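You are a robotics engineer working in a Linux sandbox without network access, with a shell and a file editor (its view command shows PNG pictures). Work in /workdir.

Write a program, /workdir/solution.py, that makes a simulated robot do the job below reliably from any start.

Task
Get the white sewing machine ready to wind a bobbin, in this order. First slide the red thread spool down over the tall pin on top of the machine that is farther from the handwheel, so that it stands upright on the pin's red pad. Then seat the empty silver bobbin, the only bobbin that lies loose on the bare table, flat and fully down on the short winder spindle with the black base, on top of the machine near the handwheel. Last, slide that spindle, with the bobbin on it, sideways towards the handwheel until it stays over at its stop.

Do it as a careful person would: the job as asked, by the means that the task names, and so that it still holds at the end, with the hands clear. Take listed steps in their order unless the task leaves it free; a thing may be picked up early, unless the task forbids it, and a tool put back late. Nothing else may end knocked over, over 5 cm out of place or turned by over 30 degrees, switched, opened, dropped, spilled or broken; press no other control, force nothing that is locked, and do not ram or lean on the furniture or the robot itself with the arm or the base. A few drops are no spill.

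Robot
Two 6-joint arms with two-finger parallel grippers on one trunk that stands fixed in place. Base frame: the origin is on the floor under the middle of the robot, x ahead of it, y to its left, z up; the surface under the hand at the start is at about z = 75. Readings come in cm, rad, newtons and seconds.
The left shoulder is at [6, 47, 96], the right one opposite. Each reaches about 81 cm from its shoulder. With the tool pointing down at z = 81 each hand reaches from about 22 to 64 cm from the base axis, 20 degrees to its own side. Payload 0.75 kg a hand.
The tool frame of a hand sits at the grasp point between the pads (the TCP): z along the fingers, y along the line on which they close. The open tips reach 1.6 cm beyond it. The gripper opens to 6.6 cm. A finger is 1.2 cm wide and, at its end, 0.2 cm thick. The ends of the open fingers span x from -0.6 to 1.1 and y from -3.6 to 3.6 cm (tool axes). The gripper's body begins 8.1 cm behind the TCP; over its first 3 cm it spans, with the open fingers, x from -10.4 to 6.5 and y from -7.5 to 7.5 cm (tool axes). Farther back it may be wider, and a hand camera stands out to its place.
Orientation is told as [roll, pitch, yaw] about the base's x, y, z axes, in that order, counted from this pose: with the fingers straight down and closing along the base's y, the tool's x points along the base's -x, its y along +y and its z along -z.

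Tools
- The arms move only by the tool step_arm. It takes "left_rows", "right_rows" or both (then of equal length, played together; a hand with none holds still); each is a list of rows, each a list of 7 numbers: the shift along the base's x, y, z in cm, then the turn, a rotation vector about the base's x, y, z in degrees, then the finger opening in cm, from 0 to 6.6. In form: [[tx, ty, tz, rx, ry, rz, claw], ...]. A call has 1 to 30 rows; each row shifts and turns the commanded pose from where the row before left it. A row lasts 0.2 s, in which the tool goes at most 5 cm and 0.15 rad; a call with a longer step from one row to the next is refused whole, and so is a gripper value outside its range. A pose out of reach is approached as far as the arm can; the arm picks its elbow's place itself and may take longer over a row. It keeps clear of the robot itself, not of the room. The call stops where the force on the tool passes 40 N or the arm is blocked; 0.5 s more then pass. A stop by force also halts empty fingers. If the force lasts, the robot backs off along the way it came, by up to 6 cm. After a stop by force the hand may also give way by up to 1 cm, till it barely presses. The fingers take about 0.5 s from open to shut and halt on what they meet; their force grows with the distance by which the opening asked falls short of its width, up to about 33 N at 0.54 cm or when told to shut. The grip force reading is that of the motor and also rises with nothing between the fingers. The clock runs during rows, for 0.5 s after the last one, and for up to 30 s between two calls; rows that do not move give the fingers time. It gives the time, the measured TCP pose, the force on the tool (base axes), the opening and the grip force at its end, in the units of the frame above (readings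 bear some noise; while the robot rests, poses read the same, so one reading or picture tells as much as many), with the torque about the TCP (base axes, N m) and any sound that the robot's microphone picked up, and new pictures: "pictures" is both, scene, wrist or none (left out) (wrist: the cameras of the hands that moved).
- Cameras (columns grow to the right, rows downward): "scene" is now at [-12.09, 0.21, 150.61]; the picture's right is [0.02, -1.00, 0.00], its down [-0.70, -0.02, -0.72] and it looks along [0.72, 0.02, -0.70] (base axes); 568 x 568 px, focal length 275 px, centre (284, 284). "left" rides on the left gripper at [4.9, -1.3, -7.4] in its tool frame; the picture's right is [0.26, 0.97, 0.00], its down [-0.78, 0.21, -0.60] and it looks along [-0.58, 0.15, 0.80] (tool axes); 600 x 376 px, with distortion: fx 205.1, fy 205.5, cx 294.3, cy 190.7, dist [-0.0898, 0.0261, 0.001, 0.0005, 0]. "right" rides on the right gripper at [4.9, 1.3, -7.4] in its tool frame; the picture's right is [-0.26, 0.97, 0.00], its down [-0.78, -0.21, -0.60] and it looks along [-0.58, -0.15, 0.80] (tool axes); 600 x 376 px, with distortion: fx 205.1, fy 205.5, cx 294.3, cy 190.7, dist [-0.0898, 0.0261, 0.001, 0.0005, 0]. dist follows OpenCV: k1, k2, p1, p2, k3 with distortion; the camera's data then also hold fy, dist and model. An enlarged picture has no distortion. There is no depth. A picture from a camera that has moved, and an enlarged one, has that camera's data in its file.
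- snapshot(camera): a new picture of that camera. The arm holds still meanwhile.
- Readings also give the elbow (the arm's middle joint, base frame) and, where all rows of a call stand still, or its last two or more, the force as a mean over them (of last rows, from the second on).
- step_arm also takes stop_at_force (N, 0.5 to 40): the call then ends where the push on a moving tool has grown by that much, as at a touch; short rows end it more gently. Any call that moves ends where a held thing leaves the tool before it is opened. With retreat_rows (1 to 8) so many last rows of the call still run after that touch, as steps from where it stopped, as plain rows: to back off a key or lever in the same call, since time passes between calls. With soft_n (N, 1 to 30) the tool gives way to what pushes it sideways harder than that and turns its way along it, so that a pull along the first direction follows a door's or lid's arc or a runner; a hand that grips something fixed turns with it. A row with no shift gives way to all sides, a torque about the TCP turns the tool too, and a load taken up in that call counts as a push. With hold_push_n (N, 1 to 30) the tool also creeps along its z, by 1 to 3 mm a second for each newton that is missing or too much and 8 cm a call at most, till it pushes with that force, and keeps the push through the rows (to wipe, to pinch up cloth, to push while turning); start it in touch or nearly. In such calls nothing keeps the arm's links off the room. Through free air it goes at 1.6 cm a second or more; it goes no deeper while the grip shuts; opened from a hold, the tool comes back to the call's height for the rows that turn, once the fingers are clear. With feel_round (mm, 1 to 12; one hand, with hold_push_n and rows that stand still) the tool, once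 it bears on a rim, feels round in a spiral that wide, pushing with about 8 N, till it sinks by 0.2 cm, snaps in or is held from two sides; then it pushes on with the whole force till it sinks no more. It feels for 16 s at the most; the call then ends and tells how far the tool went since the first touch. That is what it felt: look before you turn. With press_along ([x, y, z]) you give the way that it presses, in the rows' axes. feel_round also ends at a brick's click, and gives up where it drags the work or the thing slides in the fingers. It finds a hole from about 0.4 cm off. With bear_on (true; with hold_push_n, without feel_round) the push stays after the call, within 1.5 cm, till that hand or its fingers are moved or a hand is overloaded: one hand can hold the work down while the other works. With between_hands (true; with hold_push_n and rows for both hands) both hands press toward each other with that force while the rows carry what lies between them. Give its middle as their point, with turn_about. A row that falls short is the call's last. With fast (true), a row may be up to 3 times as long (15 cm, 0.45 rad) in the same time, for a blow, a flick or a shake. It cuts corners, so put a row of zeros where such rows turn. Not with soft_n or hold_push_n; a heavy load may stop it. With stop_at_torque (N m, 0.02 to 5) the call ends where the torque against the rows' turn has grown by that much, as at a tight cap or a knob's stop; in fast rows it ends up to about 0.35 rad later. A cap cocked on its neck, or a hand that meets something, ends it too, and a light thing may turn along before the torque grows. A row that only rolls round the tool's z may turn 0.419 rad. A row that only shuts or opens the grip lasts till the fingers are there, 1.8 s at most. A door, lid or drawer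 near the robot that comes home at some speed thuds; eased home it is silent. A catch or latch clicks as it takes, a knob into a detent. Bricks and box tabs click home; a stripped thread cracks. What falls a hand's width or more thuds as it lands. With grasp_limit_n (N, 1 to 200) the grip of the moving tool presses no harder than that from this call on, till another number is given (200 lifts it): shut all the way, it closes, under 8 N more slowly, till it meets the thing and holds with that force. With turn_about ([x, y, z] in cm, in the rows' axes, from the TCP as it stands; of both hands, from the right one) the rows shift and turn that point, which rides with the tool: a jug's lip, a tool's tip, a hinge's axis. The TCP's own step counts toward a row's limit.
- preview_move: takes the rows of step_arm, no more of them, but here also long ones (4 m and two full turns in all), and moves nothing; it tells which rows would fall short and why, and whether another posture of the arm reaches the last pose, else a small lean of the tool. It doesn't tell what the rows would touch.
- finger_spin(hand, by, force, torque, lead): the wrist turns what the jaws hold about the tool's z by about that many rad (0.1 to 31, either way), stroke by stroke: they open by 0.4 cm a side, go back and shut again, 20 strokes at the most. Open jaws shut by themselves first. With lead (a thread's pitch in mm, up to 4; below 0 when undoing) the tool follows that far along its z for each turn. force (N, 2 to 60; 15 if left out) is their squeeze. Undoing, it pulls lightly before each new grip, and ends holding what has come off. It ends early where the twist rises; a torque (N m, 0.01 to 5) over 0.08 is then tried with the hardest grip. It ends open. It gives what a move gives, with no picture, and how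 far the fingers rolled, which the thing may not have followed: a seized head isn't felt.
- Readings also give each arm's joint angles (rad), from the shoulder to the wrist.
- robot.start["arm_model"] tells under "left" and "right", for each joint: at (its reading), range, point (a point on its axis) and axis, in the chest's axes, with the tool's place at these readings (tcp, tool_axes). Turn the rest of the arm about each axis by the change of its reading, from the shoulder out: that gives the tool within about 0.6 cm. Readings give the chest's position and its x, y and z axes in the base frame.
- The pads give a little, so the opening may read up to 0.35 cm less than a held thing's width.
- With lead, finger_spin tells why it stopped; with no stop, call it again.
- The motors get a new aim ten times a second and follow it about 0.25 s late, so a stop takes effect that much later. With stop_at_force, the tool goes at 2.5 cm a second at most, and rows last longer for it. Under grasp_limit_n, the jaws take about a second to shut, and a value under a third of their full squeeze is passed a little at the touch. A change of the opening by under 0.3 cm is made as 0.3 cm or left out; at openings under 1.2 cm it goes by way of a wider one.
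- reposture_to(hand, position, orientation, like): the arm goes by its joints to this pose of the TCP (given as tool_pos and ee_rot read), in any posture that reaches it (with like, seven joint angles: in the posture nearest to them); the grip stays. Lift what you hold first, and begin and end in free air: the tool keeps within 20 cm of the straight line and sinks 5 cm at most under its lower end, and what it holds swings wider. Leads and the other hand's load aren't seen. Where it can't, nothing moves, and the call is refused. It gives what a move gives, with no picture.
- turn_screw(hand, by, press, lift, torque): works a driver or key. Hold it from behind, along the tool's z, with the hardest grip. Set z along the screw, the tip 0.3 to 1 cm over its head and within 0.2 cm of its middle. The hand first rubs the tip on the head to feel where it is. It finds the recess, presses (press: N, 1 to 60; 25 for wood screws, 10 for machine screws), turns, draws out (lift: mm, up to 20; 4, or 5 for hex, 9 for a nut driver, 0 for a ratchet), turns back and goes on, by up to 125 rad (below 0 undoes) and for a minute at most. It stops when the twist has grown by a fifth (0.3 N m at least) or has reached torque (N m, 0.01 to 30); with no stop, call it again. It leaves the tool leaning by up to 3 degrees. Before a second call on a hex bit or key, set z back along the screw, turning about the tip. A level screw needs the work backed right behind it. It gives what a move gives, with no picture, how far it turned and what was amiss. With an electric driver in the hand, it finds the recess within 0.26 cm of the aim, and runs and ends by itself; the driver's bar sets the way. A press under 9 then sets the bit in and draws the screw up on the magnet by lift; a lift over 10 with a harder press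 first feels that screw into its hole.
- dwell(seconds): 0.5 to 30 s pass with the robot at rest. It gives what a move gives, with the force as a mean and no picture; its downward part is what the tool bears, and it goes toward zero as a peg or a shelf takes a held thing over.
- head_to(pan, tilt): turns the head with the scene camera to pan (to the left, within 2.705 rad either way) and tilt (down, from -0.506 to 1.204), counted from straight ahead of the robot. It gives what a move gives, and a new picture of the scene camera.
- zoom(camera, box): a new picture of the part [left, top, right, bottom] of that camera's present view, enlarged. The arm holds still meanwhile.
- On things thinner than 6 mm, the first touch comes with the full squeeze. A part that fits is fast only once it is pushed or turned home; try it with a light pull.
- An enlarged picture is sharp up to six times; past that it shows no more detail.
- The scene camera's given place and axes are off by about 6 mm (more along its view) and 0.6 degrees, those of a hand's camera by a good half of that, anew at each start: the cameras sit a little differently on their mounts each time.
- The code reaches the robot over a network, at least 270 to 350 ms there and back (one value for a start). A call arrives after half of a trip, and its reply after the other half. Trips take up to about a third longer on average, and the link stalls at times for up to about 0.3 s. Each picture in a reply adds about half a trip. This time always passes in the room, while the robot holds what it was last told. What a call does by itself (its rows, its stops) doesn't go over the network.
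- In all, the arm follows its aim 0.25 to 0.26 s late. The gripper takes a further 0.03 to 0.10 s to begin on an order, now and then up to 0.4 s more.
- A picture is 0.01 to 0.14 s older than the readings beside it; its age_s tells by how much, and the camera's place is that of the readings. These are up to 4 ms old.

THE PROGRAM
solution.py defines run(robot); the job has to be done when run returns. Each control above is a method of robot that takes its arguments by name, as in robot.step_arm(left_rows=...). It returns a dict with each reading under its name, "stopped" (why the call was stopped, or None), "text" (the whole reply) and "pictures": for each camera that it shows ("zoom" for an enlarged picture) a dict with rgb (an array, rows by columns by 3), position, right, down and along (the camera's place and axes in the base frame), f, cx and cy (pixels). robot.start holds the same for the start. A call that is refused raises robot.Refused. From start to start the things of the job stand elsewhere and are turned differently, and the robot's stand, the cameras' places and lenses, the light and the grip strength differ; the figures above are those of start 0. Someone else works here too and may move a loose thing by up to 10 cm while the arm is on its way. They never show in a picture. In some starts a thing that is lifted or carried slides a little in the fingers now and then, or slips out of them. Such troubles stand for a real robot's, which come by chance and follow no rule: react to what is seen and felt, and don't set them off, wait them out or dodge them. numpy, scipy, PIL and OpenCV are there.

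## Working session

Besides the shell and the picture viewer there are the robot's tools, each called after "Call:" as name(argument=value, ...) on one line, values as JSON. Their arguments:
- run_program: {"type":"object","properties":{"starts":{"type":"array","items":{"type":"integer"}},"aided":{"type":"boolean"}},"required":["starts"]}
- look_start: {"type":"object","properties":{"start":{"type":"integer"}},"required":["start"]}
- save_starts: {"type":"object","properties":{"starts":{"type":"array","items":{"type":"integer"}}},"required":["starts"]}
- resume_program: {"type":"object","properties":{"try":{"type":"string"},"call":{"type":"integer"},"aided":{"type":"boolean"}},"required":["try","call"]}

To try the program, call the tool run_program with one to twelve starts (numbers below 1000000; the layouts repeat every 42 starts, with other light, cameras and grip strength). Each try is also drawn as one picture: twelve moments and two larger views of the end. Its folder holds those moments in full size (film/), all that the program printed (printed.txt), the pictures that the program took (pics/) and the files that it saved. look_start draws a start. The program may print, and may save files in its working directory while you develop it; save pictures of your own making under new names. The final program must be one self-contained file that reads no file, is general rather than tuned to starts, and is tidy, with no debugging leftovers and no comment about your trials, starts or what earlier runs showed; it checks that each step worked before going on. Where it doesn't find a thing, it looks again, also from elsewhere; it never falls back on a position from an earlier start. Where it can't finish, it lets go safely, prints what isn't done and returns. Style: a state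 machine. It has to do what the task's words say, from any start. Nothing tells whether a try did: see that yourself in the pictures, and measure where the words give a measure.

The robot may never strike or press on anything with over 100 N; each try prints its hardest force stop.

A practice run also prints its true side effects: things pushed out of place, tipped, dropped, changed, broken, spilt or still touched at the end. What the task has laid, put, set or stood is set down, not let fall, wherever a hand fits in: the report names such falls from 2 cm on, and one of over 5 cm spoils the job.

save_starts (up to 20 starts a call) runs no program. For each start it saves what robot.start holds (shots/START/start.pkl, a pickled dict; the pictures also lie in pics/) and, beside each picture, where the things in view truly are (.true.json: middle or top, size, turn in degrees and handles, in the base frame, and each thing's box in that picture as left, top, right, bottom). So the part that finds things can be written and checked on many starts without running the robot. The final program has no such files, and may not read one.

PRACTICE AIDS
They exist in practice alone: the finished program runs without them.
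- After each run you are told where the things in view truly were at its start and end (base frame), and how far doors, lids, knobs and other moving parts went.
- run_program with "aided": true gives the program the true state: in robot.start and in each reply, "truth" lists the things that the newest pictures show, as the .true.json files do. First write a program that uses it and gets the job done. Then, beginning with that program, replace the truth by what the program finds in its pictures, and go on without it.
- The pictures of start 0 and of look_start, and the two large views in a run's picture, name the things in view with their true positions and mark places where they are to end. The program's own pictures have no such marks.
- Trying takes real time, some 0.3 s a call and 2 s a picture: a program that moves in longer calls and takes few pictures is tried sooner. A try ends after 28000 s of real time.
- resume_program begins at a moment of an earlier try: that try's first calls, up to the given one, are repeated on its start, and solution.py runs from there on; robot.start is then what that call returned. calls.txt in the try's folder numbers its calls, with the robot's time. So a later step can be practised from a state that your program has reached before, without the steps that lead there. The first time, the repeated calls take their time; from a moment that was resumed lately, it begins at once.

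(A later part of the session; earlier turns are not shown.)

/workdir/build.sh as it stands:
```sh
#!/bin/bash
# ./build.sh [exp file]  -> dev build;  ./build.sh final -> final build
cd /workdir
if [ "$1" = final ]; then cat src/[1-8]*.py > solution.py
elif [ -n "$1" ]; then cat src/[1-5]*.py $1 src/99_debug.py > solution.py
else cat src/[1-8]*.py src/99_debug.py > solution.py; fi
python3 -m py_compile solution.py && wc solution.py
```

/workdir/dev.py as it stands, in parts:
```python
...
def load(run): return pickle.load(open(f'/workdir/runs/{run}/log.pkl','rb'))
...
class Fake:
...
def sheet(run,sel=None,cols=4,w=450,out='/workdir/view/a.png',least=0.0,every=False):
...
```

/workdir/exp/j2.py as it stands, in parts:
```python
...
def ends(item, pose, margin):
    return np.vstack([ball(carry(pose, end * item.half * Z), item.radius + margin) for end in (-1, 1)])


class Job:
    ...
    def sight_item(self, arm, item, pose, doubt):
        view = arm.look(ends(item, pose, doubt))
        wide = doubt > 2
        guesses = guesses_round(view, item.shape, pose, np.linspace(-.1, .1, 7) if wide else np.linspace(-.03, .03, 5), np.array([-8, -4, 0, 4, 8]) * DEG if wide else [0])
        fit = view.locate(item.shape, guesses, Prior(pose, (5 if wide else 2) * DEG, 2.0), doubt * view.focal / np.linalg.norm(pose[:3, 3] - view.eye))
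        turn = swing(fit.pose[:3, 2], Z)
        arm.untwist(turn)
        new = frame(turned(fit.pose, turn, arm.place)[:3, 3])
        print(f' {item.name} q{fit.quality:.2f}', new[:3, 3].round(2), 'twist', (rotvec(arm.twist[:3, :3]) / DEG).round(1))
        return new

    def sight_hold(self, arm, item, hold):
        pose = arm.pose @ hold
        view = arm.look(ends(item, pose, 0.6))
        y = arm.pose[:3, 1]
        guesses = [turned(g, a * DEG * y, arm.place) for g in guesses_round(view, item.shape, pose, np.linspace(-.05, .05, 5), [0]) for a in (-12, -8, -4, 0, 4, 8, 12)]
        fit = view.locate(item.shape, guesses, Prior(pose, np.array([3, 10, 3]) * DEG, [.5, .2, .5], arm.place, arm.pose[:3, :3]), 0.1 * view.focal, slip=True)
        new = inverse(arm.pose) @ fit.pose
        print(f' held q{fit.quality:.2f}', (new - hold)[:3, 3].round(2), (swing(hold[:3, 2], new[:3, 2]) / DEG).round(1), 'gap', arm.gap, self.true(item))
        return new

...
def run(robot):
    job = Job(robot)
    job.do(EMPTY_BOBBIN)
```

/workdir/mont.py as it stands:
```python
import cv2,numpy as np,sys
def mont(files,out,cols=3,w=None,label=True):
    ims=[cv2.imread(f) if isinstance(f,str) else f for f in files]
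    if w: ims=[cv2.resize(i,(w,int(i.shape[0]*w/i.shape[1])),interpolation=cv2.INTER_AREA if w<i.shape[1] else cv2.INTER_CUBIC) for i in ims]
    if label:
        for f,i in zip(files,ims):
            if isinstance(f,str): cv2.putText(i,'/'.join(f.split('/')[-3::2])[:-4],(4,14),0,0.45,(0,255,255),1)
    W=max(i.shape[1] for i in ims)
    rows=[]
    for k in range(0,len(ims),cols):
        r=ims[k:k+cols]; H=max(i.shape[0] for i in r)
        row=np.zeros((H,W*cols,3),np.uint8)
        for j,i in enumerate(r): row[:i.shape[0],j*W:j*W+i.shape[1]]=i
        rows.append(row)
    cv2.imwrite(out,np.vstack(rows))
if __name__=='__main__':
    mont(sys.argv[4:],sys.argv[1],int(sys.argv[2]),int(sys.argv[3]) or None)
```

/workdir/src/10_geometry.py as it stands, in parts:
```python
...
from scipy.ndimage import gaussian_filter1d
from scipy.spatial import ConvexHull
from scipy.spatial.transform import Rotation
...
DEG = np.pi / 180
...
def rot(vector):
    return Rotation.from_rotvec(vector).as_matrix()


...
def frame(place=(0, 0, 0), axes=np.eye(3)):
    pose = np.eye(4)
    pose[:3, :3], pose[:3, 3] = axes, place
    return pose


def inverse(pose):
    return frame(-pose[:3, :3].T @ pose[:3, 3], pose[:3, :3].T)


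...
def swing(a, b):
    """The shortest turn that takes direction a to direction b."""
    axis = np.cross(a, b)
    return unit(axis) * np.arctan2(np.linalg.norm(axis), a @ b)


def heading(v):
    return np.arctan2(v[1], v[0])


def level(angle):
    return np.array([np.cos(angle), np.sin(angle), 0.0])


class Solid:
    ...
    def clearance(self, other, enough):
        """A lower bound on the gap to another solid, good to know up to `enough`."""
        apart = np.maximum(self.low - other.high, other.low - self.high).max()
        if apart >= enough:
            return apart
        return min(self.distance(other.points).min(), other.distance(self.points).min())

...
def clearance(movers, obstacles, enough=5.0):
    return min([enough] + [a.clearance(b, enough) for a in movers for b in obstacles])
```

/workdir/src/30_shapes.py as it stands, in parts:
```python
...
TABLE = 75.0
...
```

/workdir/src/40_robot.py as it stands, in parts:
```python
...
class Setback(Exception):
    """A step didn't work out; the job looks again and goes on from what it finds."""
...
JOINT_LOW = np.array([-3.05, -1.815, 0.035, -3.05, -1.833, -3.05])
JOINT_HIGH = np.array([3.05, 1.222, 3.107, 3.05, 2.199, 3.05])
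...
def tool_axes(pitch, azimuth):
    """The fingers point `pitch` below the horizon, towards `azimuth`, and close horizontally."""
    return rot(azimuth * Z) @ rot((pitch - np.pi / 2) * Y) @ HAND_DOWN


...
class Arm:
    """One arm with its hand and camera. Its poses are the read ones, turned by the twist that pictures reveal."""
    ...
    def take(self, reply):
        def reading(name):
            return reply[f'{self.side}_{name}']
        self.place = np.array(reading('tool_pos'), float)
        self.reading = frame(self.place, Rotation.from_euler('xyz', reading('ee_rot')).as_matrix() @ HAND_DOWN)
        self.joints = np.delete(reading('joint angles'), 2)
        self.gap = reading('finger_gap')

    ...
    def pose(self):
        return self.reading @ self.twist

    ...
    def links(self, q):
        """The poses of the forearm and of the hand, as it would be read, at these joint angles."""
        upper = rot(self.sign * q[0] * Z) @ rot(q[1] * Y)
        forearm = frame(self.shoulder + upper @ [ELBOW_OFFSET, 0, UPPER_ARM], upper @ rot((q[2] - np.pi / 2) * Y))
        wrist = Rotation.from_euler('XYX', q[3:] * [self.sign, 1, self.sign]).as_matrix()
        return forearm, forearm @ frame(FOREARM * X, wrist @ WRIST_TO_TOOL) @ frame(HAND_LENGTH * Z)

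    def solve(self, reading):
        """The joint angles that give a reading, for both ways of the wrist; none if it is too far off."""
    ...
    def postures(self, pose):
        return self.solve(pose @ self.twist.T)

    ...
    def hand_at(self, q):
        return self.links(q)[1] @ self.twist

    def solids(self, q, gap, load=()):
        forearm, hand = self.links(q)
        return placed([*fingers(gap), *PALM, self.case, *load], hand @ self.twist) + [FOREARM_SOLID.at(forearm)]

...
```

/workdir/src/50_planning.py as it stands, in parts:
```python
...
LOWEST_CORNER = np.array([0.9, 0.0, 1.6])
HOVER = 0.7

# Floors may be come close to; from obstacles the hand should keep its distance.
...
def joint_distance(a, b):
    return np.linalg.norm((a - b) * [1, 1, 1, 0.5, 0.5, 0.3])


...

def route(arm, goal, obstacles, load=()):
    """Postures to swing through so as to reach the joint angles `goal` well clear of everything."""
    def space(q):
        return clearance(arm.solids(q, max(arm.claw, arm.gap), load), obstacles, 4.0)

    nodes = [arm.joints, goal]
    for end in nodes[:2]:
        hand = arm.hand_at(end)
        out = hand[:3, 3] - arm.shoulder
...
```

```bash
cd /workdir && python3 - <<'EOF'
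s=open('src/50_planning.py').read()
a=s.index('def route(')
s=s[:a]+'''def waypoints(arm, ends, chance):
    """Postures to pass through: first above the ends and nearer the shoulder, then scattered between them."""
    for end in ends:
        hand = arm.hand_at(end)
        out = heading(hand[:3, 3] - arm.shoulder)
        for rise, closer, pitch in itertools.product((7, 16, 28), (0, 12), (None, 60 * DEG)):
            via = frame(hand[:3, 3] + rise * Z - closer * level(out), tool_axes(pitch, out) if pitch else hand[:3, :3])
            yield min(arm.postures(via), key=lambda q: abs(q - end).sum(), default=end)
    while True:
        yield ends[0] + chance.uniform() * (ends[1] - ends[0]) + chance.normal(0, [0.3, 0.45, 0.35, 0.3, 0.5, 0.3])


def route(arm, goal, obstacles, load=()):
    """Postures to swing through so as to reach the joint angles `goal` well clear of everything."""
    def space(q):
        return clearance(arm.solids(q, max(arm.claw, arm.gap), load), obstacles, 4.0)

    def is_free(i, j):
        steps = np.linspace(nodes[i], nodes[j], 3 + int(abs(nodes[i] - nodes[j]) @ [14, 14, 12, 5, 6, 3]))
        places = np.array([arm.links(q)[1][:3, 3] for q in steps])
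        wanted = np.min([spaces[k] - 0.3 + 0.15 * np.linalg.norm(places - places[end], axis=1)
                         for k, end in ((i, 0), (j, -1))], axis=0).clip(max=AIR)
        return all(space(q) >= least for q, least in zip(steps[1:-1], wanted[1:-1]))

    nodes, free = [arm.joints, goal], {}
    spaces = [space(q) for q in nodes]
    vias = waypoints(arm, nodes[:2], np.random.default_rng(0))
    for count in (0, 60, 150, 400):
        for q in itertools.islice(vias, count):
            x, _, z = arm.hand_at(q)[:3, 3]
            if (q > JOINT_LOW + 0.1).all() and (q < JOINT_HIGH - 0.1).all() and q[2] > 0.7 \\
                    and 18 < x < 58 and TABLE + 9 < z < 135 and space(q) >= AIR:
                nodes.append(q)
                spaces.append(AIR)
        lengths = np.array([[0.3 + joint_distance(a, b) for b in nodes] for a in nodes])
        for _ in range(80):
            for edge in free:
                lengths[edge] *= free[edge]
            before = dijkstra(lengths, indices=1, return_predecessors=True)[1]
            path = [0]
            while before[path[-1]] >= 0:
                path.append(before[path[-1]])
            if len(path) == 1:
                break
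            for i, j in itertools.pairwise(path):
                if (i, j) not in free:
                    free[i, j] = free[j, i] = is_free(i, j)
                if not free[i, j]:
                    break
            else:
                return [nodes[k] for k in path[1:]]
    raise Setback(f'no free way for the {arm.side} arm')
'''
s=s.replace("HOVER = 0.7\n","HOVER, AIR = 0.7, 3.5\n")
open('src/50_planning.py','w').write(s)
s=open('src/10_geometry.py').read()
s=s.replace("from scipy.spatial import ConvexHull","from scipy.sparse.csgraph import dijkstra\nfrom scipy.spatial import ConvexHull")
open('src/10_geometry.py','w').write(s)
EOF
cat t4.py; ./build.sh exp/j2.py
```

```text
from dev import *
import time
for n in range(42):
    st=pickle.load(open(f'shots/{n}/start.pkl','rb')); arms=[Arm(Fake(st),h) for h in('left','right')]
    M,sp,bo,teal=start_truth(n); out=f'{n:2d}'
    for item,p in ((RED_SPOOL,sp),(EMPTY_BOBBIN,bo)):
        if p is None: out+=' unseen'; continue
        obs=placed(MACHINE_BODY+MACHINE_FITTINGS+POSTS,M)+TRUNK+[RED_SPOOL.body.at(frame(teal))]
        if item is EMPTY_BOBBIN: obs.append(RED_SPOOL.body.at(M@frame([0,0,2.4])))
        room=Room([TABLE_TOP,MACHINE_TOP.at(M)],obs)
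        g=len(MACHINE_BODY+MACHINE_FITTINGS)+(0 if item is RED_SPOOL else 2)
        groom=Room(room.floors,obs[:g]+obs[g+1:])
        t=time.time()
        P=plan_transfer(arms,item,frame([*p[:2],75+item.half]),M@frame(item.seat+item.half*Z),place_path,room,groom)
        if P is None: out+=f' | {item.name} NONE {p[:2]} {time.time()-t:.1f}s'; continue
        out+=f' | {P.arm.side[0]} c{P.cost:.1f} p{np.arcsin(-P.pick.hand[2,2])/DEG:.0f} h{P.pick.hand[2,3]-75:.1f} pick {heading(P.pick.hand[:3,2])/DEG:4.0f} ({P.pick.cost:.1f}) place {heading(M[:3,:3].T@P.place.hand[:3,2])/DEG:4.0f} ({P.place.cost:.1f}) el{P.place.joints[:,2].min():.2f} {time.time()-t:.1f}s'
    print(out)
 1049  6259 51477 solution.py
```

Call:
run_program(starts=[1], aided=true)

```text
start 1: the program ran to its end; ended at 137 s after 95 calls; force stops 1, the hardest at 40 N; side effects: none; picture: runs/019_start1/film.png
truly, at the start (base frame, cm): thread spool middle [34.6, 30.3, 77.4], turned 69.0 degrees; left spool pin top [45.1, -1.8, 104.6], turned -90.0 degrees; empty bobbin middle [25.7, -22.4, 75.6], turned -79.0 degrees; winder bobbin seat top [43.3, -10.4, 104.9], turned -90.0 degrees; tension dial middle [40.3, 16.4, 99.0], turned to 60.0 degrees (shut 0.0, open 160.0); handwheel middle [43.3, -17.1, 99.0], turned to -0.0 degrees (shut 0.0, open 360.0); take-up lever middle [39.6, 13.9, 98.6], slid to -0.0 (shut -5.0, open 3.0); thread spool middle [36.0, 36.0, 77.4], turned -90.0 degrees; tailors chalk middle [28.3, -55.0, 75.3], turned -90.0 degrees; stubby screwdriver middle [28.0, 60.0, 76.6], turned -90.0 degrees; length dial middle [37.9, -9.3, 99.3], turned to 110.0 degrees (shut 0.0, open 220.0); button middle [44.0, -45.5, 75.2], turned -30.0 degrees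; lint brush middle [20.0, 60.1, 75.3], turned -90.0 degrees; button middle [46.5, -51.5, 75.2], turned -60.0 degrees
truly, at the end (base frame, cm): thread spool middle [34.6, 30.3, 77.4], turned 69.0 degrees; left spool pin top [45.1, -1.8, 104.6], turned -90.0 degrees; empty bobbin middle [31.0, -30.0, 75.6], turned -83.0 degrees; winder bobbin seat top [43.3, -10.4, 104.9], turned -90.0 degrees; bobbin winder middle [43.3, -10.4, 104.6], slid to 0.0 (shut 0.0, open 0.8); winder spindle middle [43.3, -10.4, 105.3], turned to 528.7 degrees (shut 0.0, open 360.0); handwheel middle [43.3, -17.0, 99.0], turned to -0.6 degrees (shut 0.0, open 360.0); length dial middle [37.9, -9.3, 99.3], turned to 110.0 degrees (shut 0.0, open 220.0); carrying handle middle [39.6, 2.5, 105.0], turned to -0.0 degrees (shut 0.0, open 90.0); pattern dial middle [36.6, -9.3, 90.0], turned to 0.0 degrees (shut 0.0, open 280.0); sewing machine middle [42.0, 3.0, 92.4], turned -90.0 degrees; reverse lever middle [36.9, -9.3, 85.2], slid to -0.0 (shut 0.0, open 1.1); take-up lever middle [39.6, 13.9, 98.6], slid to -0.01 (shut -5.0, open 3.0); tension dial middle [40.3, 16.4, 99.0], turned to 60.0 degrees (shut 0.0, open 160.0); sewing machine cord middle [55.1, -21.0, 80.3]; bobbin middle [58.1, -11.2, 76.0], turned 65.0 degrees
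truly, parts that move: tension dial turns from 0 (shut) to 160 (open) degrees: 60 at the start, 60 to 60 on the way, 60 at the end; handwheel turns from 0 (shut) to 360 (open) degrees: -0 at the start, -0.6 to -0 on the way, -0.6 at the end; take-up lever slides from -50 (shut) to 30 (open) mm: -0 at the start, -0.1 to -0 on the way, -0.1 at the end; length dial turns from 0 (shut) to 220 (open) degrees: 110 at the start, 110 to 110 on the way, 110 at the end; power switch turns from -12 (shut) to 12 (open) degrees: -12 at the start, -12 to -12 on the way, -12 at the end; pattern dial turns from 0 (shut) to 280 (open) degrees: 0 at the start, 0 to 0 on the way, 0 at the end; reverse lever slides from 0 (shut) to 11 (open) mm: -0 at the start, -0 to -0 on the way, -0 at the end; carrying handle turns from 0 (shut) to 90 (open) degrees: -0 at the start, -0 to -0 on the way, -0 at the end
[16.2, 11.2, 8.7] 
q0.00 0.24 [-0.16  0.23  0.84] [ 0.41 -0.19 -0.04] [ 0.4 -0.2] lag 1.31 [15.4, 11.9, 9.3] 
q0.00 0.00 [-0.1   0.2   0.37] [ 0.41 -0.19 -0.04] [ 0.6 -0. ] lag 1.47 [8.3, 6.3, 2.8] 
q0.00 0.00 [-0.07  0.2   0.36] [ 0.41 -0.19 -0.04] [ 0.2 -0.1] lag 1.18 [20.0, 12.8, 12.9] 
q0.00 0.00 [-0.08  0.2   0.36] [ 0.41 -0.19 -0.04] [-0.2 -0.5] lag 0.88 [20.9, 13.4, 14.0] 
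q0.00 0.00 [-0.07  0.19  0.36] [ 0.41 -0.19 -0.04] [-0.5 -0.6] lag 0.58 [17.4, 12.4, 14.4] 
q0.00 0.00 [-0.07  0.2   0.36] [ 0.41 -0.19 -0.04] [-0.8 -0.9] lag 0.28 [16.8, 11.6, 17.5] 
q0.00 0.00 [-0.06  0.19  0.36] [ 0.41 -0.19 -0.04] [-1.1 -1.1] lag -0.01 [18.2, 10.8, 18.5] 
q0.00 0.00 [-0.07  0.19  0.36] [ 0.41 -0.19 -0.04] [-1.4 -1.4] lag -0.31 [17.0, 11.2, 19.0] 
q0.00 0.00 [-0.1   0.16  0.35] [ 0.41 -0.19 -0.04] [-1.8 -1.7] lag -0.6 [19.8, 12.4, 21.7] 
q0.00 0.00 [-0.09  0.16  0.35] [ 0.41 -0.19 -0.04] [-2.1 -2.1] lag -0.9 [14.8, 10.4, 22.0] 
q0.00 0.00 [-0.09  0.16  0.35] [ 0.41 -0.19 -0.04] [-2.3 -2.2] lag -1.2 [16.0, 9.5, 23.5] 
q0.00 0.00 [-0.09  0.15  0.36] [ 0.41 -0.19 -0.04] [-2.5 -2.5] lag -1.5 [15.3, 9.5, 24.0] 
(array([-12.3, -19.6, -29.9]), 0)
 held q0.40 [-0.74 -0.93 -0.62] [ 1.5  3.1 -0.5] gap 2.9 (array([-12.3, -19.6, -29.9]), 0)
  go False 6 [ 0.1  -0.17  0.26] [-17.6, -25.7, 6.9]
slide [0. 0. 0.] [3.2, -6.7, 21.6] (array([-12.3, -19.6, -29.9]), 0) None
slide [0. 0. 0.] [12.9, 0.5, 26.6] (array([-12.3, -19.6, -29.9]), 0) None
slide [-0.01 -0.02 -0.  ] [14.9, 4.3, 27.8] (array([-12.3, -19.6, -29.9]), 0) None
slide [-0.01 -0.03  0.01] [15.8, 6.1, 26.7] (array([-12.3, -19.6, -29.9]), 0) None
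slide [-0.01 -0.04  0.01] [16.8, 7.2, 26.4] (array([-12.3, -19.6, -29.9]), 0) None
slide [-0.02 -0.07 -0.01] [21.0, 11.6, 27.1] (array([-12.3, -19.6, -29.9]), 0) None
Traceback (most recent call last):
  File "solution.py", line 1047, in run
    try: _run(_Spy(robot))
         ~~~~^^^^^^^^^^^^^
  File "solution.py", line 1013, in run
    job.do(EMPTY_BOBBIN)
    ~~~~~~^^^^^^^^^^^^^^
  File "solution.py", line 1000, in do
    arm.play([shifted(arm.aim, -d * machine[:3, 1]) for d in (.1, .2)], 3)
    ~~~~~~~~^^^^^^^^^^^^^^^^^^^^^^^^^^^^^^^^^^^^^^^^^^^^^^^^^^^^^^^^^^^^^^
  File "solution.py", line 600, in play
    raise Setback(f'the {self.side} arm was held up: {trouble}')
<run_path>.Setback: the right arm was held up: stopped in row 4 (right hand): the force on the tool passed its limit at 40 N (the readings are from after the stop); the commanded pose is now the measured one
```

```bash
cd /workdir && sed -n 13,45p runs/019_start1/printed.txt | cut -c1-200
```

```text
travel 3 [-0.    0.    0.01  0.    0.   -0.01]
 held q0.00 [-0.79  0.7  -0.32] [-0.  -8.  -0.1] gap 0.0 (array([-12.3, -19.6, -29.9]), 0)
 machine q0.88 [ 0.3  -0.09  0.05] twist [ 2.1  2.6 -1.8]
 machine q0.74 [ 0.29 -0.1   0.04] twist [ 2.2  2.6 -1.8]
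  go True 1 [-0.1  -0.19 -0.07] [-19.4, -12.5, -11.3]
 machine q0.00 [ 0.29 -0.1   0.04] twist [ 2.2  2.6 -1.8]
  go True 3 [-0.04 -0.01  0.06] [-1.9, 0.4, -9.1]
q0.00 0.19 [-0.01 -0.    2.98] [ 0.25 -0.11  0.04] [0.3 0.2] lag 2.3 [-1.9, 0.4, -9.1] 
q0.00 0.21 [0.16 0.03 2.6 ] [ 0.21 -0.15 -0.  ] [-0.3 -0.2] lag 2.02 [20.4, 15.2, 9.0] 
q0.00 0.26 [-0.18 -0.17  2.24] [ 0.24 -0.12  0.02] [0.1 0.1] lag 1.86 [-4.7, -4.1, -10.5] 
q0.00 0.26 [-0.05  0.05  2.14] [ 0.27 -0.11  0.04] [-0.4 -0.3] lag 0.6 [4.8, 3.3, 5.1] 
q0.00 0.25 [-0.09 -0.05  1.7 ] [ 0.26 -0.13  0.02] [-0.1  0. ] lag 0.62 [8.2, 7.4, 8.2] 
q0.00 0.26 [ 0.01 -0.08  1.69] [ 0.25 -0.11  0.04] [ 0.1 -0.2] lag 0.3 [-8.0, -4.6, -1.5] 
q0.00 0.26 [ 0.05 -0.04  1.6 ] [ 0.27 -0.09  0.05] [-0.3  0. ] lag 0.14 [-2.1, -3.7, 2.8] 
q0.00 0.25 [0.02 0.06 1.23] [ 0.23 -0.12  0.03] [0.2 0.1] lag 0.23 [-2.1, -3.3, 2.0] 
q0.00 0.20 [0.03 0.17 0.91] [ 0.22 -0.12  0.03] [ 0.4 -0.2] lag 1.47 [16.2, 11.2, 8.7] 
q0.00 0.24 [-0.16  0.23  0.84] [ 0.41 -0.19 -0.04] [ 0.4 -0.2] lag 1.31 [15.4, 11.9, 9.3] 
q0.00 0.00 [-0.1   0.2   0.37] [ 0.41 -0.19 -0.04] [ 0.6 -0. ] lag 1.47 [8.3, 6.3, 2.8] 
q0.00 0.00 [-0.07  0.2   0.36] [ 0.41 -0.19 -0.04] [ 0.2 -0.1] lag 1.18 [20.0, 12.8, 12.9] 
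q0.00 0.00 [-0.08  0.2   0.36] [ 0.41 -0.19 -0.04] [-0.2 -0.5] lag 0.88 [20.9, 13.4, 14.0] 
q0.00 0.00 [-0.07  0.19  0.36] [ 0.41 -0.19 -0.04] [-0.5 -0.6] lag 0.58 [17.4, 12.4, 14.4] 
q0.00 0.00 [-0.07  0.2   0.36] [ 0.41 -0.19 -0.04] [-0.8 -0.9] lag 0.28 [16.8, 11.6, 17.5] 
q0.00 0.00 [-0.06  0.19  0.36] [ 0.41 -0.19 -0.04] [-1.1 -1.1] lag -0.01 [18.2, 10.8, 18.5] 
q0.00 0.00 [-0.07  0.19  0.36] [ 0.41 -0.19 -0.04] [-1.4 -1.4] lag -0.31 [17.0, 11.2, 19.0] 
q0.00 0.00 [-0.1   0.16  0.35] [ 0.41 -0.19 -0.04] [-1.8 -1.7] lag -0.6 [19.8, 12.4, 21.7] 
q0.00 0.00 [-0.09  0.16  0.35] [ 0.41 -0.19 -0.04] [-2.1 -2.1] lag -0.9 [14.8, 10.4, 22.0] 
q0.00 0.00 [-0.09  0.16  0.35] [ 0.41 -0.19 -0.04] [-2.3 -2.2] lag -1.2 [16.0, 9.5, 23.5] 
q0.00 0.00 [-0.09  0.15  0.36] [ 0.41 -0.19 -0.04] [-2.5 -2.5] lag -1.5 [15.3, 9.5, 24.0] 
(array([-12.3, -19.6, -29.9]), 0)
 held q0.40 [-0.74 -0.93 -0.62] [ 1.5  3.1 -0.5] gap 2.9 (array([-12.3, -19.6, -29.9]), 0)
  go False 6 [ 0.1  -0.17  0.26] [-17.6, -25.7, 6.9]
slide [0. 0. 0.] [3.2, -6.7, 21.6] (array([-12.3, -19.6, -29.9]), 0) None
slide [0. 0. 0.] [12.9, 0.5, 26.6] (array([-12.3, -19.6, -29.9]), 0) None
```

```bash
cd /workdir && sed -n 1,13p runs/019_start1/printed.txt | cut -c1-200; python3 - <<'EOF'
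from dev import *
L=load('019_start1')['log']
for i,(n,kw,r) in enumerate(L[:24]):
    if n=='step_arm': print(i,len(kw['right_rows']),r['time_s'],r['right_tool_pos'],r['right_finger_gap'],r['right_gripper_force'],r['stopped'],{k:v for k,v in r.items() if not k.startswith(('left','right','chest','head','time','text','stopped','truth'))})
    else: print(i,n)
sheet('019_start1',sel=range(10),cols=5,w=390)
EOF
```

```text
bobbin right pitch 52
calibrated True
travel 1 [-0.01 -0.    0.    0.    0.01 -0.  ]
 bobbin q0.75 [ 26.17 -21.91  75.84] twist [ 0.5  2.6 -0.4]
 bobbin q0.78 [ 26.31 -22.    76.06] twist [ 0.7  2.4 -0.5]
  go True 1 [0.01 0.02 0.02] [0.0, -1.9, 6.2]
 bobbin q0.30 [ 26.39 -22.23  76.04] twist [ 0.6  2.1 -0.4]
  go True 1 [ 0.    0.01 -0.06] [5.3, 0.2, 5.8]
 bobbin q0.30 [ 26.44 -22.37  76.37] twist [ 0.7  2.5 -0.5]
  go True 2 [0.07 0.02 0.07] [1.6, 0.7, -5.9]
 held q0.36 [-0.42 -0.12  0.39] [  0.7 -11.3  -0.6] gap 0.0 (array([-12.3, -19.6, -29.9]), 0)
 held q0.35 [-0.52  0.04 -0.24] [-0.2 -1.   0.1] gap 0.0 (array([-12.3, -19.6, -29.9]), 0)
travel 3 [-0.    0.    0.01  0.    0.   -0.01]
0 11 3.4 [30.13, -46.98, 115.66] 6.59 0.1 None {}
1 zoom
2 3 5.7 [30.14, -46.96, 115.68] 3.8 0.1 None {}
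3 30 12.6 [29.95, -26.12, 88.39] 3.8 0.0 None {}
4 zoom
5 zoom
6 10 16.7 [27.76, -23.18, 81.08] 3.8 0.2 None {}
7 zoom
8 10 20.2 [26.41, -22.24, 77.72] 3.8 0.0 None {}
9 zoom
10 5 22.6 [26.33, -22.45, 77.64] 3.8 0.1 None {}
11 5 24.5 [26.53, -22.36, 77.88] 3.8 0.1 None {}
12 3 26.1 [26.57, -22.34, 77.91] 0.0 26.1 None {}
13 zoom
14 snapshot
15 11 30.2 [26.67, -22.37, 83.69] 0.0 25.9 None {}
16 zoom
17 snapshot
18 27 38.0 [43.24, -18.57, 111.71] 0.0 25.5 None {}
19 zoom
20 snapshot
21 zoom
22 zoom
23 10 43.1 [44.28, -14.81, 109.59] 0.0 25.5 None {}
```

View /workdir/runs/019_start1/film.png

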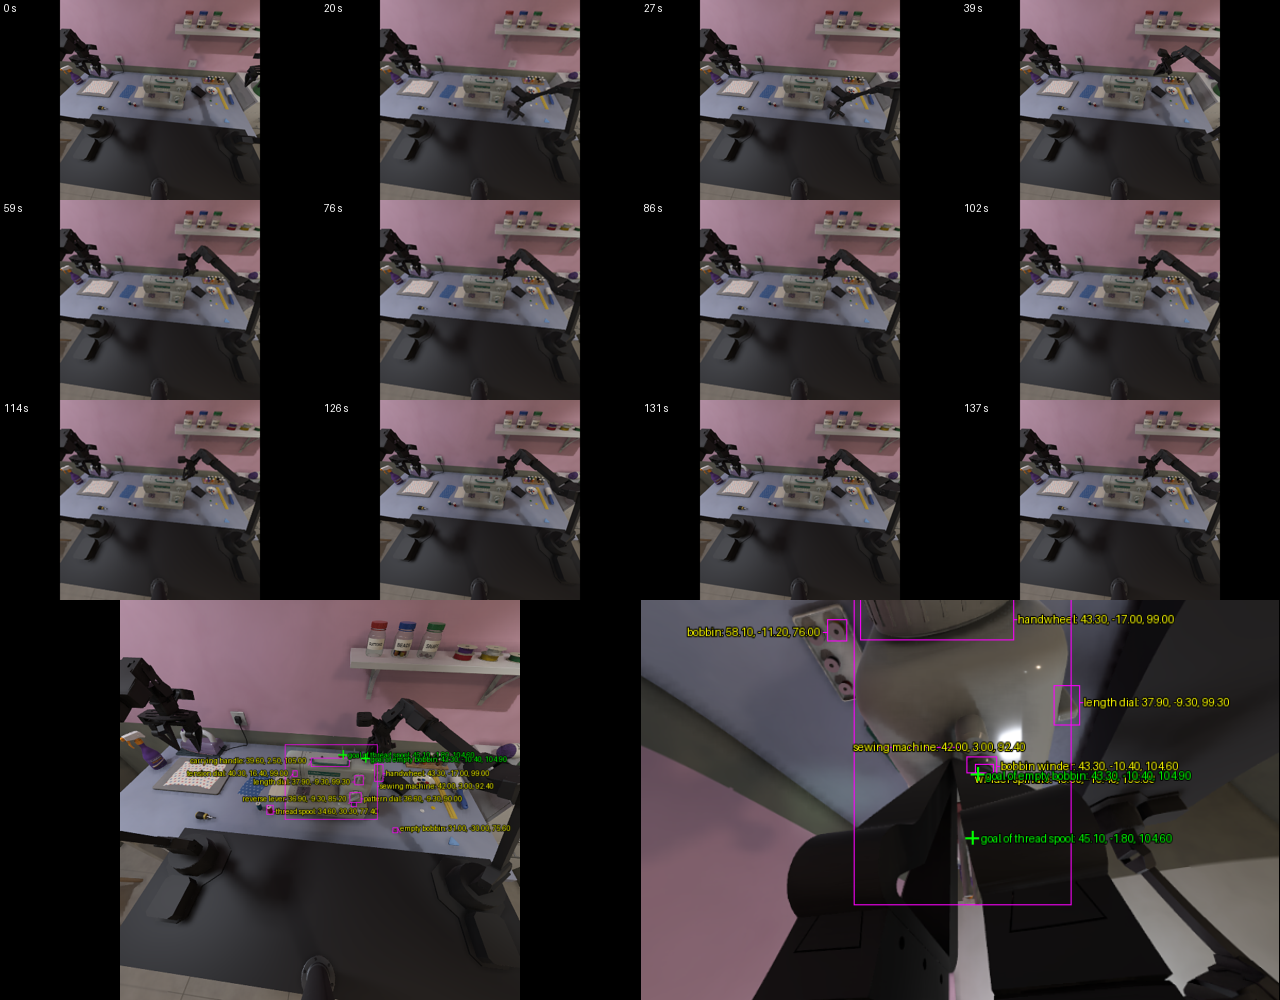

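```bash
cd /workdir && cat > t9.py <<'EOF'
from dev import *
import sys
def series(run,side):
    L=load(run)['log']; n=int(run.split('start')[1])%42
    st=pickle.load(open(f'shots/{n}/start.pkl','rb')); arm=Arm(Fake(st),side)
    aim=arm.reading; out=[]
    for i,(name,kw,r) in enumerate(L):
        if name!='step_arm' or side+'_rows' not in kw: continue
        for row in kw[side+'_rows']:
            aim=frame(aim[:3,3]+row[:3],rot(np.array(row[3:6])*DEG)@aim[:3,:3])
        arm.take(r)
        if r['stopped']: aim=arm.reading
        near=lambda p:min(arm.solve(p),key=lambda q:abs(q-arm.joints).sum())
        out.append((i,near(aim),near(arm.reading),arm.place.copy(),np.array(r[side+'_force'])))
    return arm,out
if __name__=='__main__':
    arm,S=series(sys.argv[1],sys.argv[2]); a,b=int(sys.argv[3]),int(sys.argv[4])
    np.set_printoptions(precision=0,suppress=True,linewidth=200,formatter={'float':lambda x:f'{x:5.1f}'})
    for p,s in zip(S,S[1:]):
        if a<=s[0]<=b: print(s[0],'dcmd',(s[1]-p[1])*1e3,'dq',(s[2]-p[2])*1e3,'err',(s[2]-s[1])*1e3,'mm',(s[3]-p[3])*10)
    q=[s for s in S if s[0]<=b][-1][2]; print(q.round(2).tolist())
    print(np.array([(arm.links(q+1e-3*e)[1]-arm.links(q)[1])[:3,3]*100 for e in np.eye(6)]).T)
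EOF
python3 t9.py 019_start1 right 20 50; python3 t9.py 017_start1 right 20 42
```

```text
23 dcmd [163.0 255.3 -408.6 -284.1 249.8 265.3] dq [160.3 247.8 -393.7 -277.0 242.8 261.9] err [ -6.5  -7.1  24.3  10.9  -5.1  -8.9] mm [ 10.4  37.6 -21.2]
25 dcmd [ 56.2  82.8 -121.3 -12.0  13.9  65.1] dq [ 56.2  87.5 -130.3 -10.3  17.8  65.2] err [ -6.6  -2.4  15.3  12.6  -1.1  -8.8] mm [  0.8  32.5  -3.8]
26 dcmd [  0.4 -25.8  27.0  -1.3 -14.6  -0.7] dq [  2.4  -1.1  34.0  -6.5 -23.7   3.2] err [ -4.6  22.3  22.2   7.3 -10.3  -4.9] mm [  0.6   0.6  -9.9]
27 dcmd [ -8.2  -6.7 -37.4  10.0  25.7  -5.4] dq [ -2.2  -1.0 -31.3   7.1  28.3  -1.0] err [  1.4  28.0  28.3   4.5  -7.7  -0.5] mm [ -1.9  -1.3  10.0]
29 dcmd [  0.8 -20.1  57.7  -5.2 -40.1  -9.3] dq [ -1.6 -14.7  40.6  -0.8 -35.0 -11.2] err [ -1.0  33.4  11.2   8.8  -2.6  -2.4] mm [  1.1  -0.2  -4.2]
31 dcmd [  6.2  -8.1  29.7  -1.8 -14.6  -3.7] dq [  1.5 -14.1  33.8  -1.9 -11.6  -1.8] err [ -5.8  27.4  15.3   8.7   0.3  -0.6] mm [ -3.0  -1.6  -3.4]
33 dcmd [  0.1  21.1   9.9   2.8 -14.0  -5.5] dq [  1.6   1.8   1.1   0.3 -12.8  -5.5] err [ -4.3   8.1   6.6   6.2   1.5  -0.6] mm [  1.5   2.2  -0.8]
35 dcmd [ -6.6   4.5   6.6   2.7   1.3   0.3] dq [ -1.5  -1.6  17.1   0.5  -6.0  -5.1] err [  0.8   2.0  17.1   4.1  -5.7  -6.0] mm [ -0.4  -1.1  -4.5]
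37 dcmd [ -1.4   6.5   0.4   0.6  -5.3   4.8] dq [ -2.7   1.8  -1.7   3.8  -0.4   2.1] err [ -0.5  -2.7  15.0   7.2  -0.7  -8.8] mm [  0.9  -0.2  -0.1]
39 dcmd [  8.7   1.2   4.2  -7.5  -4.3  -0.0] dq [  3.1  -0.5   2.3  -7.4  -6.0   2.2] err [ -6.1  -4.5  13.0   7.4  -2.5  -6.6] mm [  0.5   0.6  -0.7]
41 dcmd [ -1.0   5.9   0.6   8.0   6.2  -6.6] dq [  0.4   4.2   6.3   3.9  -2.2  -1.8] err [ -4.8  -6.3  18.7   3.3 -10.9  -1.7] mm [ -0.5   0.8  -3.9]
43 dcmd [ -2.8 -24.9  12.8  -0.3 -13.2  -5.0] dq [ -1.0   0.4  12.0   7.0 -10.5  -7.9] err [ -3.0  19.0  17.8  10.6  -8.2  -4.6] mm [  0.0   1.0  -3.3]
45 dcmd [  0.0  -3.5  15.9  -0.1 -11.8  -3.9] dq [ -0.0  -2.3   8.5  -0.4  -6.5  -0.2] err [ -3.0  20.2  10.5  10.3  -2.9  -0.9] mm [  0.0  -0.1  -1.4]
47 dcmd [  0.0  -3.2  15.5  -0.0 -11.6  -3.9] dq [ -0.6   1.1  13.2  -1.0  -9.8  -5.0] err [ -3.6  24.5   8.2   9.3  -1.1  -2.0] mm [  0.6  -0.2  -4.6]
49 dcmd [  0.0  -3.0  15.1   0.0 -11.5  -3.8] dq [  0.6  -6.0  10.4  -2.7 -10.9   0.9] err [ -3.0  21.5   3.5   6.6  -0.5   2.7] mm [  0.2  -0.1  -0.1]
[0.62, 0.47, 0.93, 0.33, 1.56, -0.89]
[[ -3.5   0.9  -1.1  -1.2  -1.6   0.0]
 [  3.8   0.6  -0.8   1.5  -1.1   0.0]
 [  0.0  -5.2  -3.3   0.6  -0.4   0.0]]
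23 dcmd [ 94.0  87.6 -72.2  17.9 -63.0 116.4] dq [ 89.6  87.4 -71.9   9.1 -59.6 116.5] err [ -5.8  -2.5  15.7   0.9   3.2  -8.6] mm [  2.7  48.4 -12.1]
25 dcmd [ 55.0  57.1 -66.4 -16.5 -27.4  55.0] dq [ 54.9  55.5 -65.6 -11.2 -31.5  58.3] err [ -5.9  -4.1  16.5   6.2  -0.9  -5.2] mm [  1.6  29.6  -3.7]
29 dcmd [ -8.4 -22.8  34.6   2.8  -9.1 -17.6] dq [ -3.7   0.2  22.5   2.0  -5.7 -11.5] err [ -1.1  19.0   4.4   5.4   2.4   0.9] mm [ -0.3  -2.2  -7.7]
30 dcmd [  4.6  -9.2  12.9   2.6 -13.3  -9.5] dq [ -0.3  -0.7  15.0   5.2 -12.8  -9.1] err [ -5.9  27.5   6.5   8.0   2.9   1.2] mm [  0.1   0.4  -3.8]
31 dcmd [  4.2  -9.2  11.6  -5.8 -10.9  -8.4] dq [  1.7  -2.7   8.0  -4.6  -7.5 -11.8] err [ -8.5  33.9   3.0   9.3   6.2  -2.2] mm [ -0.1  -0.2  -1.6]
32 dcmd [ -0.8  -3.4   9.7   7.0  -8.2   0.8] dq [  0.3  -3.2   9.7   2.5 -10.9  -4.4] err [ -7.3  34.1   3.0   4.7   3.5  -7.3] mm [  0.1   0.3  -1.0]
34 dcmd [  0.0  -0.8  11.2   1.8  -8.5  -6.3] dq [  1.8  -0.4   8.0   0.8  -7.5  -1.5] err [ -5.5  34.5  -0.2   3.7   4.5  -2.5] mm [ -0.4   0.7  -2.2]
37 dcmd [  0.0  -0.7  11.0   1.9  -8.4  -6.3] dq [ -0.1  -6.2  11.0   3.0 -10.1  -7.1] err [ -5.6  29.1  -0.3   4.7   2.8  -3.3] mm [ -0.4  -0.2   0.0]
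40 dcmd [  0.0  -0.6  10.9   1.9  -8.4  -6.3] dq [ -0.1  -5.3   9.5   2.4  -8.4  -4.9] err [ -5.7  24.3  -1.7   5.2   2.8  -1.9] mm [ -0.4  -0.2   0.0]
[0.55, 0.29, 1.26, 0.63, 1.26, -1.06]
[[ -3.6   1.1  -1.2  -0.8  -1.8  -0.0]
 [  3.7   0.7  -0.8   1.3  -0.7  -0.0]
 [ -0.0  -5.1  -3.7   1.1  -0.5   0.0]]
```

```bash
cd /workdir && python3 - <<'EOF'
j=open('exp/j2.py').read()
j=j.replace("        turn = swing(fit.pose[:3, 2], Z)\n","        assert fit.quality > 0.5, 'lost'\n        turn = swing(fit.pose[:3, 2], Z)\n")
j=j.replace("        new = inverse(arm.pose) @ fit.pose\n","        new = inverse(arm.pose) @ fit.pose\n        assert arm.gap > 1\n")
open('exp/j2.py','w').write(j)
EOF
./build.sh exp/j2.py
```

```text
 1051  6268 51545 solution.py
```

Call:
run_program(starts=[2], aided=true)

```text
start 2: the program ran to its end; ended at 195 s after 132 calls; force stops 0; side effects: none; picture: runs/020_start2/film.png
truly, at the start (base frame, cm): thread spool middle [33.9, 42.1, 77.4], turned -85.0 degrees; left spool pin top [45.1, 8.2, 104.6], turned -90.0 degrees; empty bobbin middle [32.2, -15.2, 75.6], turned -66.0 degrees; winder bobbin seat top [43.3, -0.4, 104.9], turned -90.0 degrees; tension dial middle [40.3, 26.4, 99.0], turned to 60.0 degrees (shut 0.0, open 160.0); take-up lever middle [39.6, 23.9, 98.6], slid to -0.0 (shut -5.0, open 3.0); carrying handle middle [39.6, 12.5, 105.0], turned to -0.0 degrees (shut 0.0, open 90.0); thread spool middle [36.0, 46.0, 77.4], turned -90.0 degrees; tailors chalk middle [28.3, -45.0, 75.3], turned -90.0 degrees; hemmer foot middle [41.5, 23.9, 83.3], turned -98.0 degrees; extension table middle [42.0, 24.5, 79.9], turned -90.0 degrees; button middle [46.5, -41.5, 75.2], turned -60.0 degrees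; button middle [44.0, -35.5, 75.2], turned -30.0 degrees
truly, at the end (base frame, cm): thread spool middle [33.9, 42.1, 77.4], turned -85.0 degrees; left spool pin top [45.1, 8.2, 104.6], turned -90.0 degrees; winder bobbin seat top [43.3, -1.2, 104.9], turned -90.0 degrees; bobbin winder middle [43.3, -1.2, 104.6], slid to 0.8 (shut 0.0, open 0.8); tension dial middle [40.3, 26.4, 99.0], turned to 60.0 degrees (shut 0.0, open 160.0); take-up lever middle [39.6, 23.9, 98.6], slid to -0.03 (shut -5.0, open 3.0); carrying handle middle [39.6, 12.5, 105.0], turned to -0.0 degrees (shut 0.0, open 90.0); thread spool middle [36.0, 46.0, 77.4], turned -90.0 degrees; tailors chalk middle [28.3, -45.0, 75.3], turned -90.0 degrees; hemmer foot middle [41.5, 23.9, 83.3], turned -99.0 degrees; extension table middle [42.0, 24.5, 79.9], turned -90.0 degrees; button middle [46.5, -41.5, 75.2], turned -60.0 degrees; button middle [44.0, -35.5, 75.2], turned -30.0 degrees
truly, parts that move: tension dial turns from 0 (shut) to 160 (open) degrees: 60 at the start, 60 to 60 on the way, 60 at the end; take-up lever slides from -50 (shut) to 30 (open) mm: -0 at the start, -0.3 to -0 on the way, -0.3 at the end; carrying handle turns from 0 (shut) to 90 (open) degrees: -0 at the start, -0 to -0 on the way, -0 at the end; power switch turns from -12 (shut) to 12 (open) degrees: -12 at the start, -12 to -12 on the way, -12 at the end; handwheel turns from 0 (shut) to 360 (open) degrees: -0 at the start, -1.2 to -0 on the way, -1.2 at the end; reverse lever slides from 0 (shut) to 11 (open) mm: -0 at the start, -0 to -0 on the way, -0 at the end; pattern dial turns from 0 (shut) to 280 (open) degrees: 0 at the start, 0 to 0 on the way, 0 at the end; length dial turns from 0 (shut) to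 220 (open) degrees: 110 at the start, 110 to 110 on the way, 110 at the end
 -0.08  0.37] [0.8 1.6] lag -2.41 [-3.3, 0.8, 13.9] 
q0.91 0.41 [-0.03 -0.07  1.71] [ 0.1  -0.08  0.39] [0.2 0.4] lag -2.19 [6.0, 9.5, 21.0] 
q0.60 0.46 [-0.08 -0.13  1.69] [ 0.15 -0.07  0.39] [-0.2 -0.1] lag -2.29 [5.6, 8.0, 22.5] 
q0.59 0.51 [-0.08 -0.13  1.71] [ 0.16 -0.07  0.38] [-0.2  0.5] lag -3.05 [-12.4, -10.4, 13.4] 
q0.58 0.40 [-0.03 -0.07  1.69] [ 0.15 -0.05  0.39] [0.8 2.3] lag -3.61 [-12.9, -9.5, 16.6] 
q0.35 0.28 [0.16 0.16 1.39] [ 0.19 -0.04  0.48] [-0.2 -1.2] lag -2.86 [7.9, 10.3, 24.0] 
q0.36 0.31 [0.12 0.23 1.27] [ 0.25 -0.06  0.51] [-0.1 -0.5] lag -3.07 [4.8, 8.3, 22.1] 
q0.28 0.40 [0.14 0.31 0.79] [ 0.26 -0.13  0.5 ] [-0.5 -0.2] lag -2.91 [6.7, 9.0, 19.9] 
q0.33 0.25 [0.03 0.31 0.21] [ 0.26 -0.12  0.54] [-0.4  0. ] lag -2.62 [5.6, 10.4, 17.2] 
q0.34 0.24 [ 0.02  0.29 -0.19] [ 0.24 -0.09  0.52] [-0.2  0.3] lag -2.48 [5.1, 8.5, 19.3] 
q0.32 0.28 [ 0.02  0.24 -0.19] [ 0.23 -0.09  0.53] [-0.7  0.2] lag -2.77 [8.1, 11.3, 22.8] 
q0.28 0.24 [ 0.    0.24 -0.16] [ 0.26 -0.1   0.5 ] [-0.9  0.1] lag -3.07 [9.7, 11.0, 24.7] 
q0.33 0.26 [ 0.01  0.21 -0.15] [ 0.26 -0.11  0.5 ] [-1.2 -0.9] lag -3.36 [10.2, 12.2, 25.7] 
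q0.33 0.23 [ 0.06  0.21 -0.15] [ 0.22 -0.1   0.5 ] [-1.2 -1.1] lag -3.66 [9.4, 11.4, 27.6] 
q0.31 0.30 [ 0.07  0.27 -0.18] [ 0.23 -0.1   0.52] [-0.7 -2.5] lag -3.95 [8.8, 11.6, 29.2] 
q0.29 0.31 [ 0.14  0.33 -0.21] [ 0.21 -0.1   0.53] [-0.6 -2.6] lag -4.24 [8.6, 8.1, 29.3] 
q0.34 0.26 [ 0.16  0.35 -0.22] [ 0.22 -0.09  0.53] [-0.5 -3.3] lag -4.54 [5.9, 7.2, 32.3] 
(array([0.1, 1.1, 0.3]), 63)
 held q0.29 [ 0.62 -0.56  0.94] [ 0.9 -2.4 -1. ] gap 2.86 (array([0.8, 1.4, 0. ]), 90)
  go True 6 [ 0.09 -0.04 -0.14] [-3.0, -3.6, 1.0]
   ! 110 step_arm {'heard': 'thud'}
slide [ 0.02 -0.    0.  ] [5.3, 5.9, 5.3] (array([  7.2,   2.3, -29.5]), 90) None
slide [ 0.03 -0.01  0.  ] [15.6, 17.0, 10.4] (array([  7.2,   2.3, -29.5]), 90) None
slide [ 0.03 -0.03  0.  ] [16.6, 19.0, 10.4] (array([  7.2,   2.3, -29.5]), 90) None
slide [ 0.06 -0.35  0.01] [13.8, 15.1, 8.4] (array([  7.2,   2.3, -29.5]), 90) None
   ! 119 step_arm {'heard': 'click'}
slide [ 0.04 -0.74  0.02] [8.4, 10.0, 6.8] (array([  7.2,   2.3, -29.5]), 90) None
slide [ 0.04 -0.77  0.03] [15.4, 16.4, 8.4] (array([  7.2,   2.3, -29.5]), 90) None
slide [ 0.04 -0.79  0.03] [17.6, 19.8, 9.7] (array([  7.2,   2.3, -29.5]), 90) None
slide [ 0.04 -0.82  0.03] [22.7, 26.6, 9.6] (array([  7.2,   2.3, -29.5]), 90) None
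(array([  7.2,   2.3, -29.5]), 90)
travel 1 [-0.    0.02 -0.01  0.    0.   -0.01]
```

```bash
cd /workdir && head -42 runs/020_start2/printed.txt | cut -c1-200
```

```text
bobbin right pitch 52
calibrated True
travel 1 [-0.01  0.    0.01 -0.    0.01  0.  ]
 bobbin q0.77 [ 32.79 -14.46  76.43] twist [-1.4  2.4  1.2]
 bobbin q0.79 [ 32.84 -14.59  76.3 ] twist [-1.7  3.1  1.4]
  go True 1 [-0.01 -0.06  0.  ] [2.3, 0.9, 5.0]
 bobbin q0.82 [ 32.98 -14.62  76.3 ] twist [-1.5  3.   1.3]
  go True 1 [-0.11  0.02 -0.02] [1.3, -0.9, 5.3]
 bobbin q0.90 [ 32.97 -14.67  76.25] twist [-1.3  2.6  1.1]
  go True 1 [0.01 0.09 0.08] [-10.0, -6.8, 6.0]
 held q0.90 [-0.05 -0.08  0.01] [-0.  -0.2  0. ] gap 1.9 (array([-11. , -14.7, -29.9]), 0)
 held q0.85 [-0. -0. -0.] [ 0.1 -0.1 -0.1] gap 1.9 (array([-11. , -14.8, -24.8]), 1)
travel 3 [-0.01 -0.    0.02  0.01  0.   -0.01]
 held q0.91 [-0.03  0.    0.03] [ 0.2 -0.  -0.1] gap 1.88 (array([-2.6, -7.7,  3.9]), 4)
 machine q0.56 [-0.09 -0.01  0.37] twist [-0.6  2.5  2.3]
 machine q0.49 [-0.12 -0.    0.36] twist [-0.6  2.4  2.3]
  go True 1 [-0.05 -0.04 -0.19] [-11.0, -12.3, -5.4]
 machine q0.44 [-0.24  0.    0.31] twist [-0.3  2.3  2.1]
  go True 1 [0.   0.07 0.13] [-14.5, -15.5, -9.5]
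q0.86 0.40 [0.08 0.12 3.12] [-0.31 -0.05  0.24] [-0.4 -0.2] lag 0.49 [-14.5, -15.5, -9.5] 
q0.89 0.37 [-0.08  0.07  2.23] [-0.24 -0.03  0.3 ] [0.5 0.3] lag 1.47 [10.4, 11.3, 7.0] 
q0.89 0.49 [0.03 0.02 1.66] [-0.2  -0.06  0.38] [ 0.5 -0. ] lag 1.78 [14.3, 16.0, 9.4] 
q0.89 0.51 [0.05 0.09 1.62] [-0.21 -0.13  0.39] [-0.4  0.6] lag 1.65 [15.8, 16.6, 9.6] 
q0.89 0.48 [0.02 0.07 1.64] [-0.2  -0.17  0.4 ] [ 0.2 -0.1] lag 1.53 [16.3, 17.1, 9.7] 
q0.89 0.48 [-0.01  0.04  1.64] [-0.18 -0.19  0.38] [-0.1 -0.3] lag 1.4 [14.0, 15.1, 9.7] 
q0.89 0.51 [-0.01 -0.31  1.66] [-0.2  -0.16  0.38] [-0.1  0.5] lag 0.64 [-13.9, -12.8, -7.2] 
q0.88 0.48 [-0.01  0.07  1.67] [-0.18 -0.17  0.38] [-0.4 -0.1] lag 0.19 [1.7, 0.4, 6.3] 
q0.88 0.49 [-0.07  0.05  1.68] [-0.17 -0.16  0.36] [ 0.1 -0.2] lag 0.01 [-10.4, -8.6, -3.0] 
q0.89 0.45 [-0.07  0.05  1.68] [-0.16 -0.15  0.36] [ 0.2 -0.3] lag -0.35 [6.0, 7.7, 11.8] 
q0.87 0.48 [-0.07  0.05  1.68] [-0.15 -0.15  0.36] [ 0.1 -0.3] lag -0.6 [3.1, 4.9, 11.4] 
q0.89 0.47 [-0.06  0.04  1.68] [-0.15 -0.15  0.35] [-0.  -0.2] lag -0.95 [2.2, 4.8, 13.8] 
q0.90 0.47 [-0.04  0.03  1.68] [-0.14 -0.14  0.33] [-0.2 -0. ] lag -1.39 [-0.3, 2.9, 12.8] 
q0.89 0.47 [-0.04  0.02  1.69] [-0.13 -0.14  0.32] [-0.1 -0. ] lag -1.81 [-0.4, 1.6, 14.2] 
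q0.91 0.47 [-0.03  0.01  1.7 ] [-0.12 -0.12  0.3 ] [0.2 0.7] lag -2.13 [4.1, 6.8, 21.0] 
q0.90 0.52 [-0.02 -0.    1.71] [-0.11 -0.12  0.31] [0.1 0.1] lag -1.42 [7.6, 10.8, 20.4] 
q0.87 0.50 [-0.02 -0.01  1.72] [-0.09 -0.11  0.3 ] [ 0.  -0.1] lag -1.56 [6.9, 10.6, 21.7] 
q0.89 0.50 [-0.01 -0.    1.69] [-0.05 -0.11  0.32] [1.1 2.7] lag -2.47 [-9.2, -6.2, 10.9] 
q0.90 0.45 [-0.01 -0.02  1.68] [ 0.01 -0.09  0.37] [-0.2  0.4] lag -1.97 [6.6, 10.1, 21.4] 
q0.90 0.44 [-0.02 -0.04  1.69] [ 0.04 -0.08  0.37] [0.8 1.6] lag -2.41 [-3.3, 0.8, 13.9] 
q0.91 0.41 [-0.03 -0.07  1.71] [ 0.1  -0.08  0.39] [0.2 0.4] lag -2.19 [6.0, 9.5, 21.0] 
q0.60 0.46 [-0.08 -0.13  1.69] [ 0.15 -0.07  0.39] [-0.2 -0.1] lag -2.29 [5.6, 8.0, 22.5] 
q0.59 0.51 [-0.08 -0.13  1.71] [ 0.16 -0.07  0.38] [-0.2  0.5] lag -3.05 [-12.4, -10.4, 13.4] 
```

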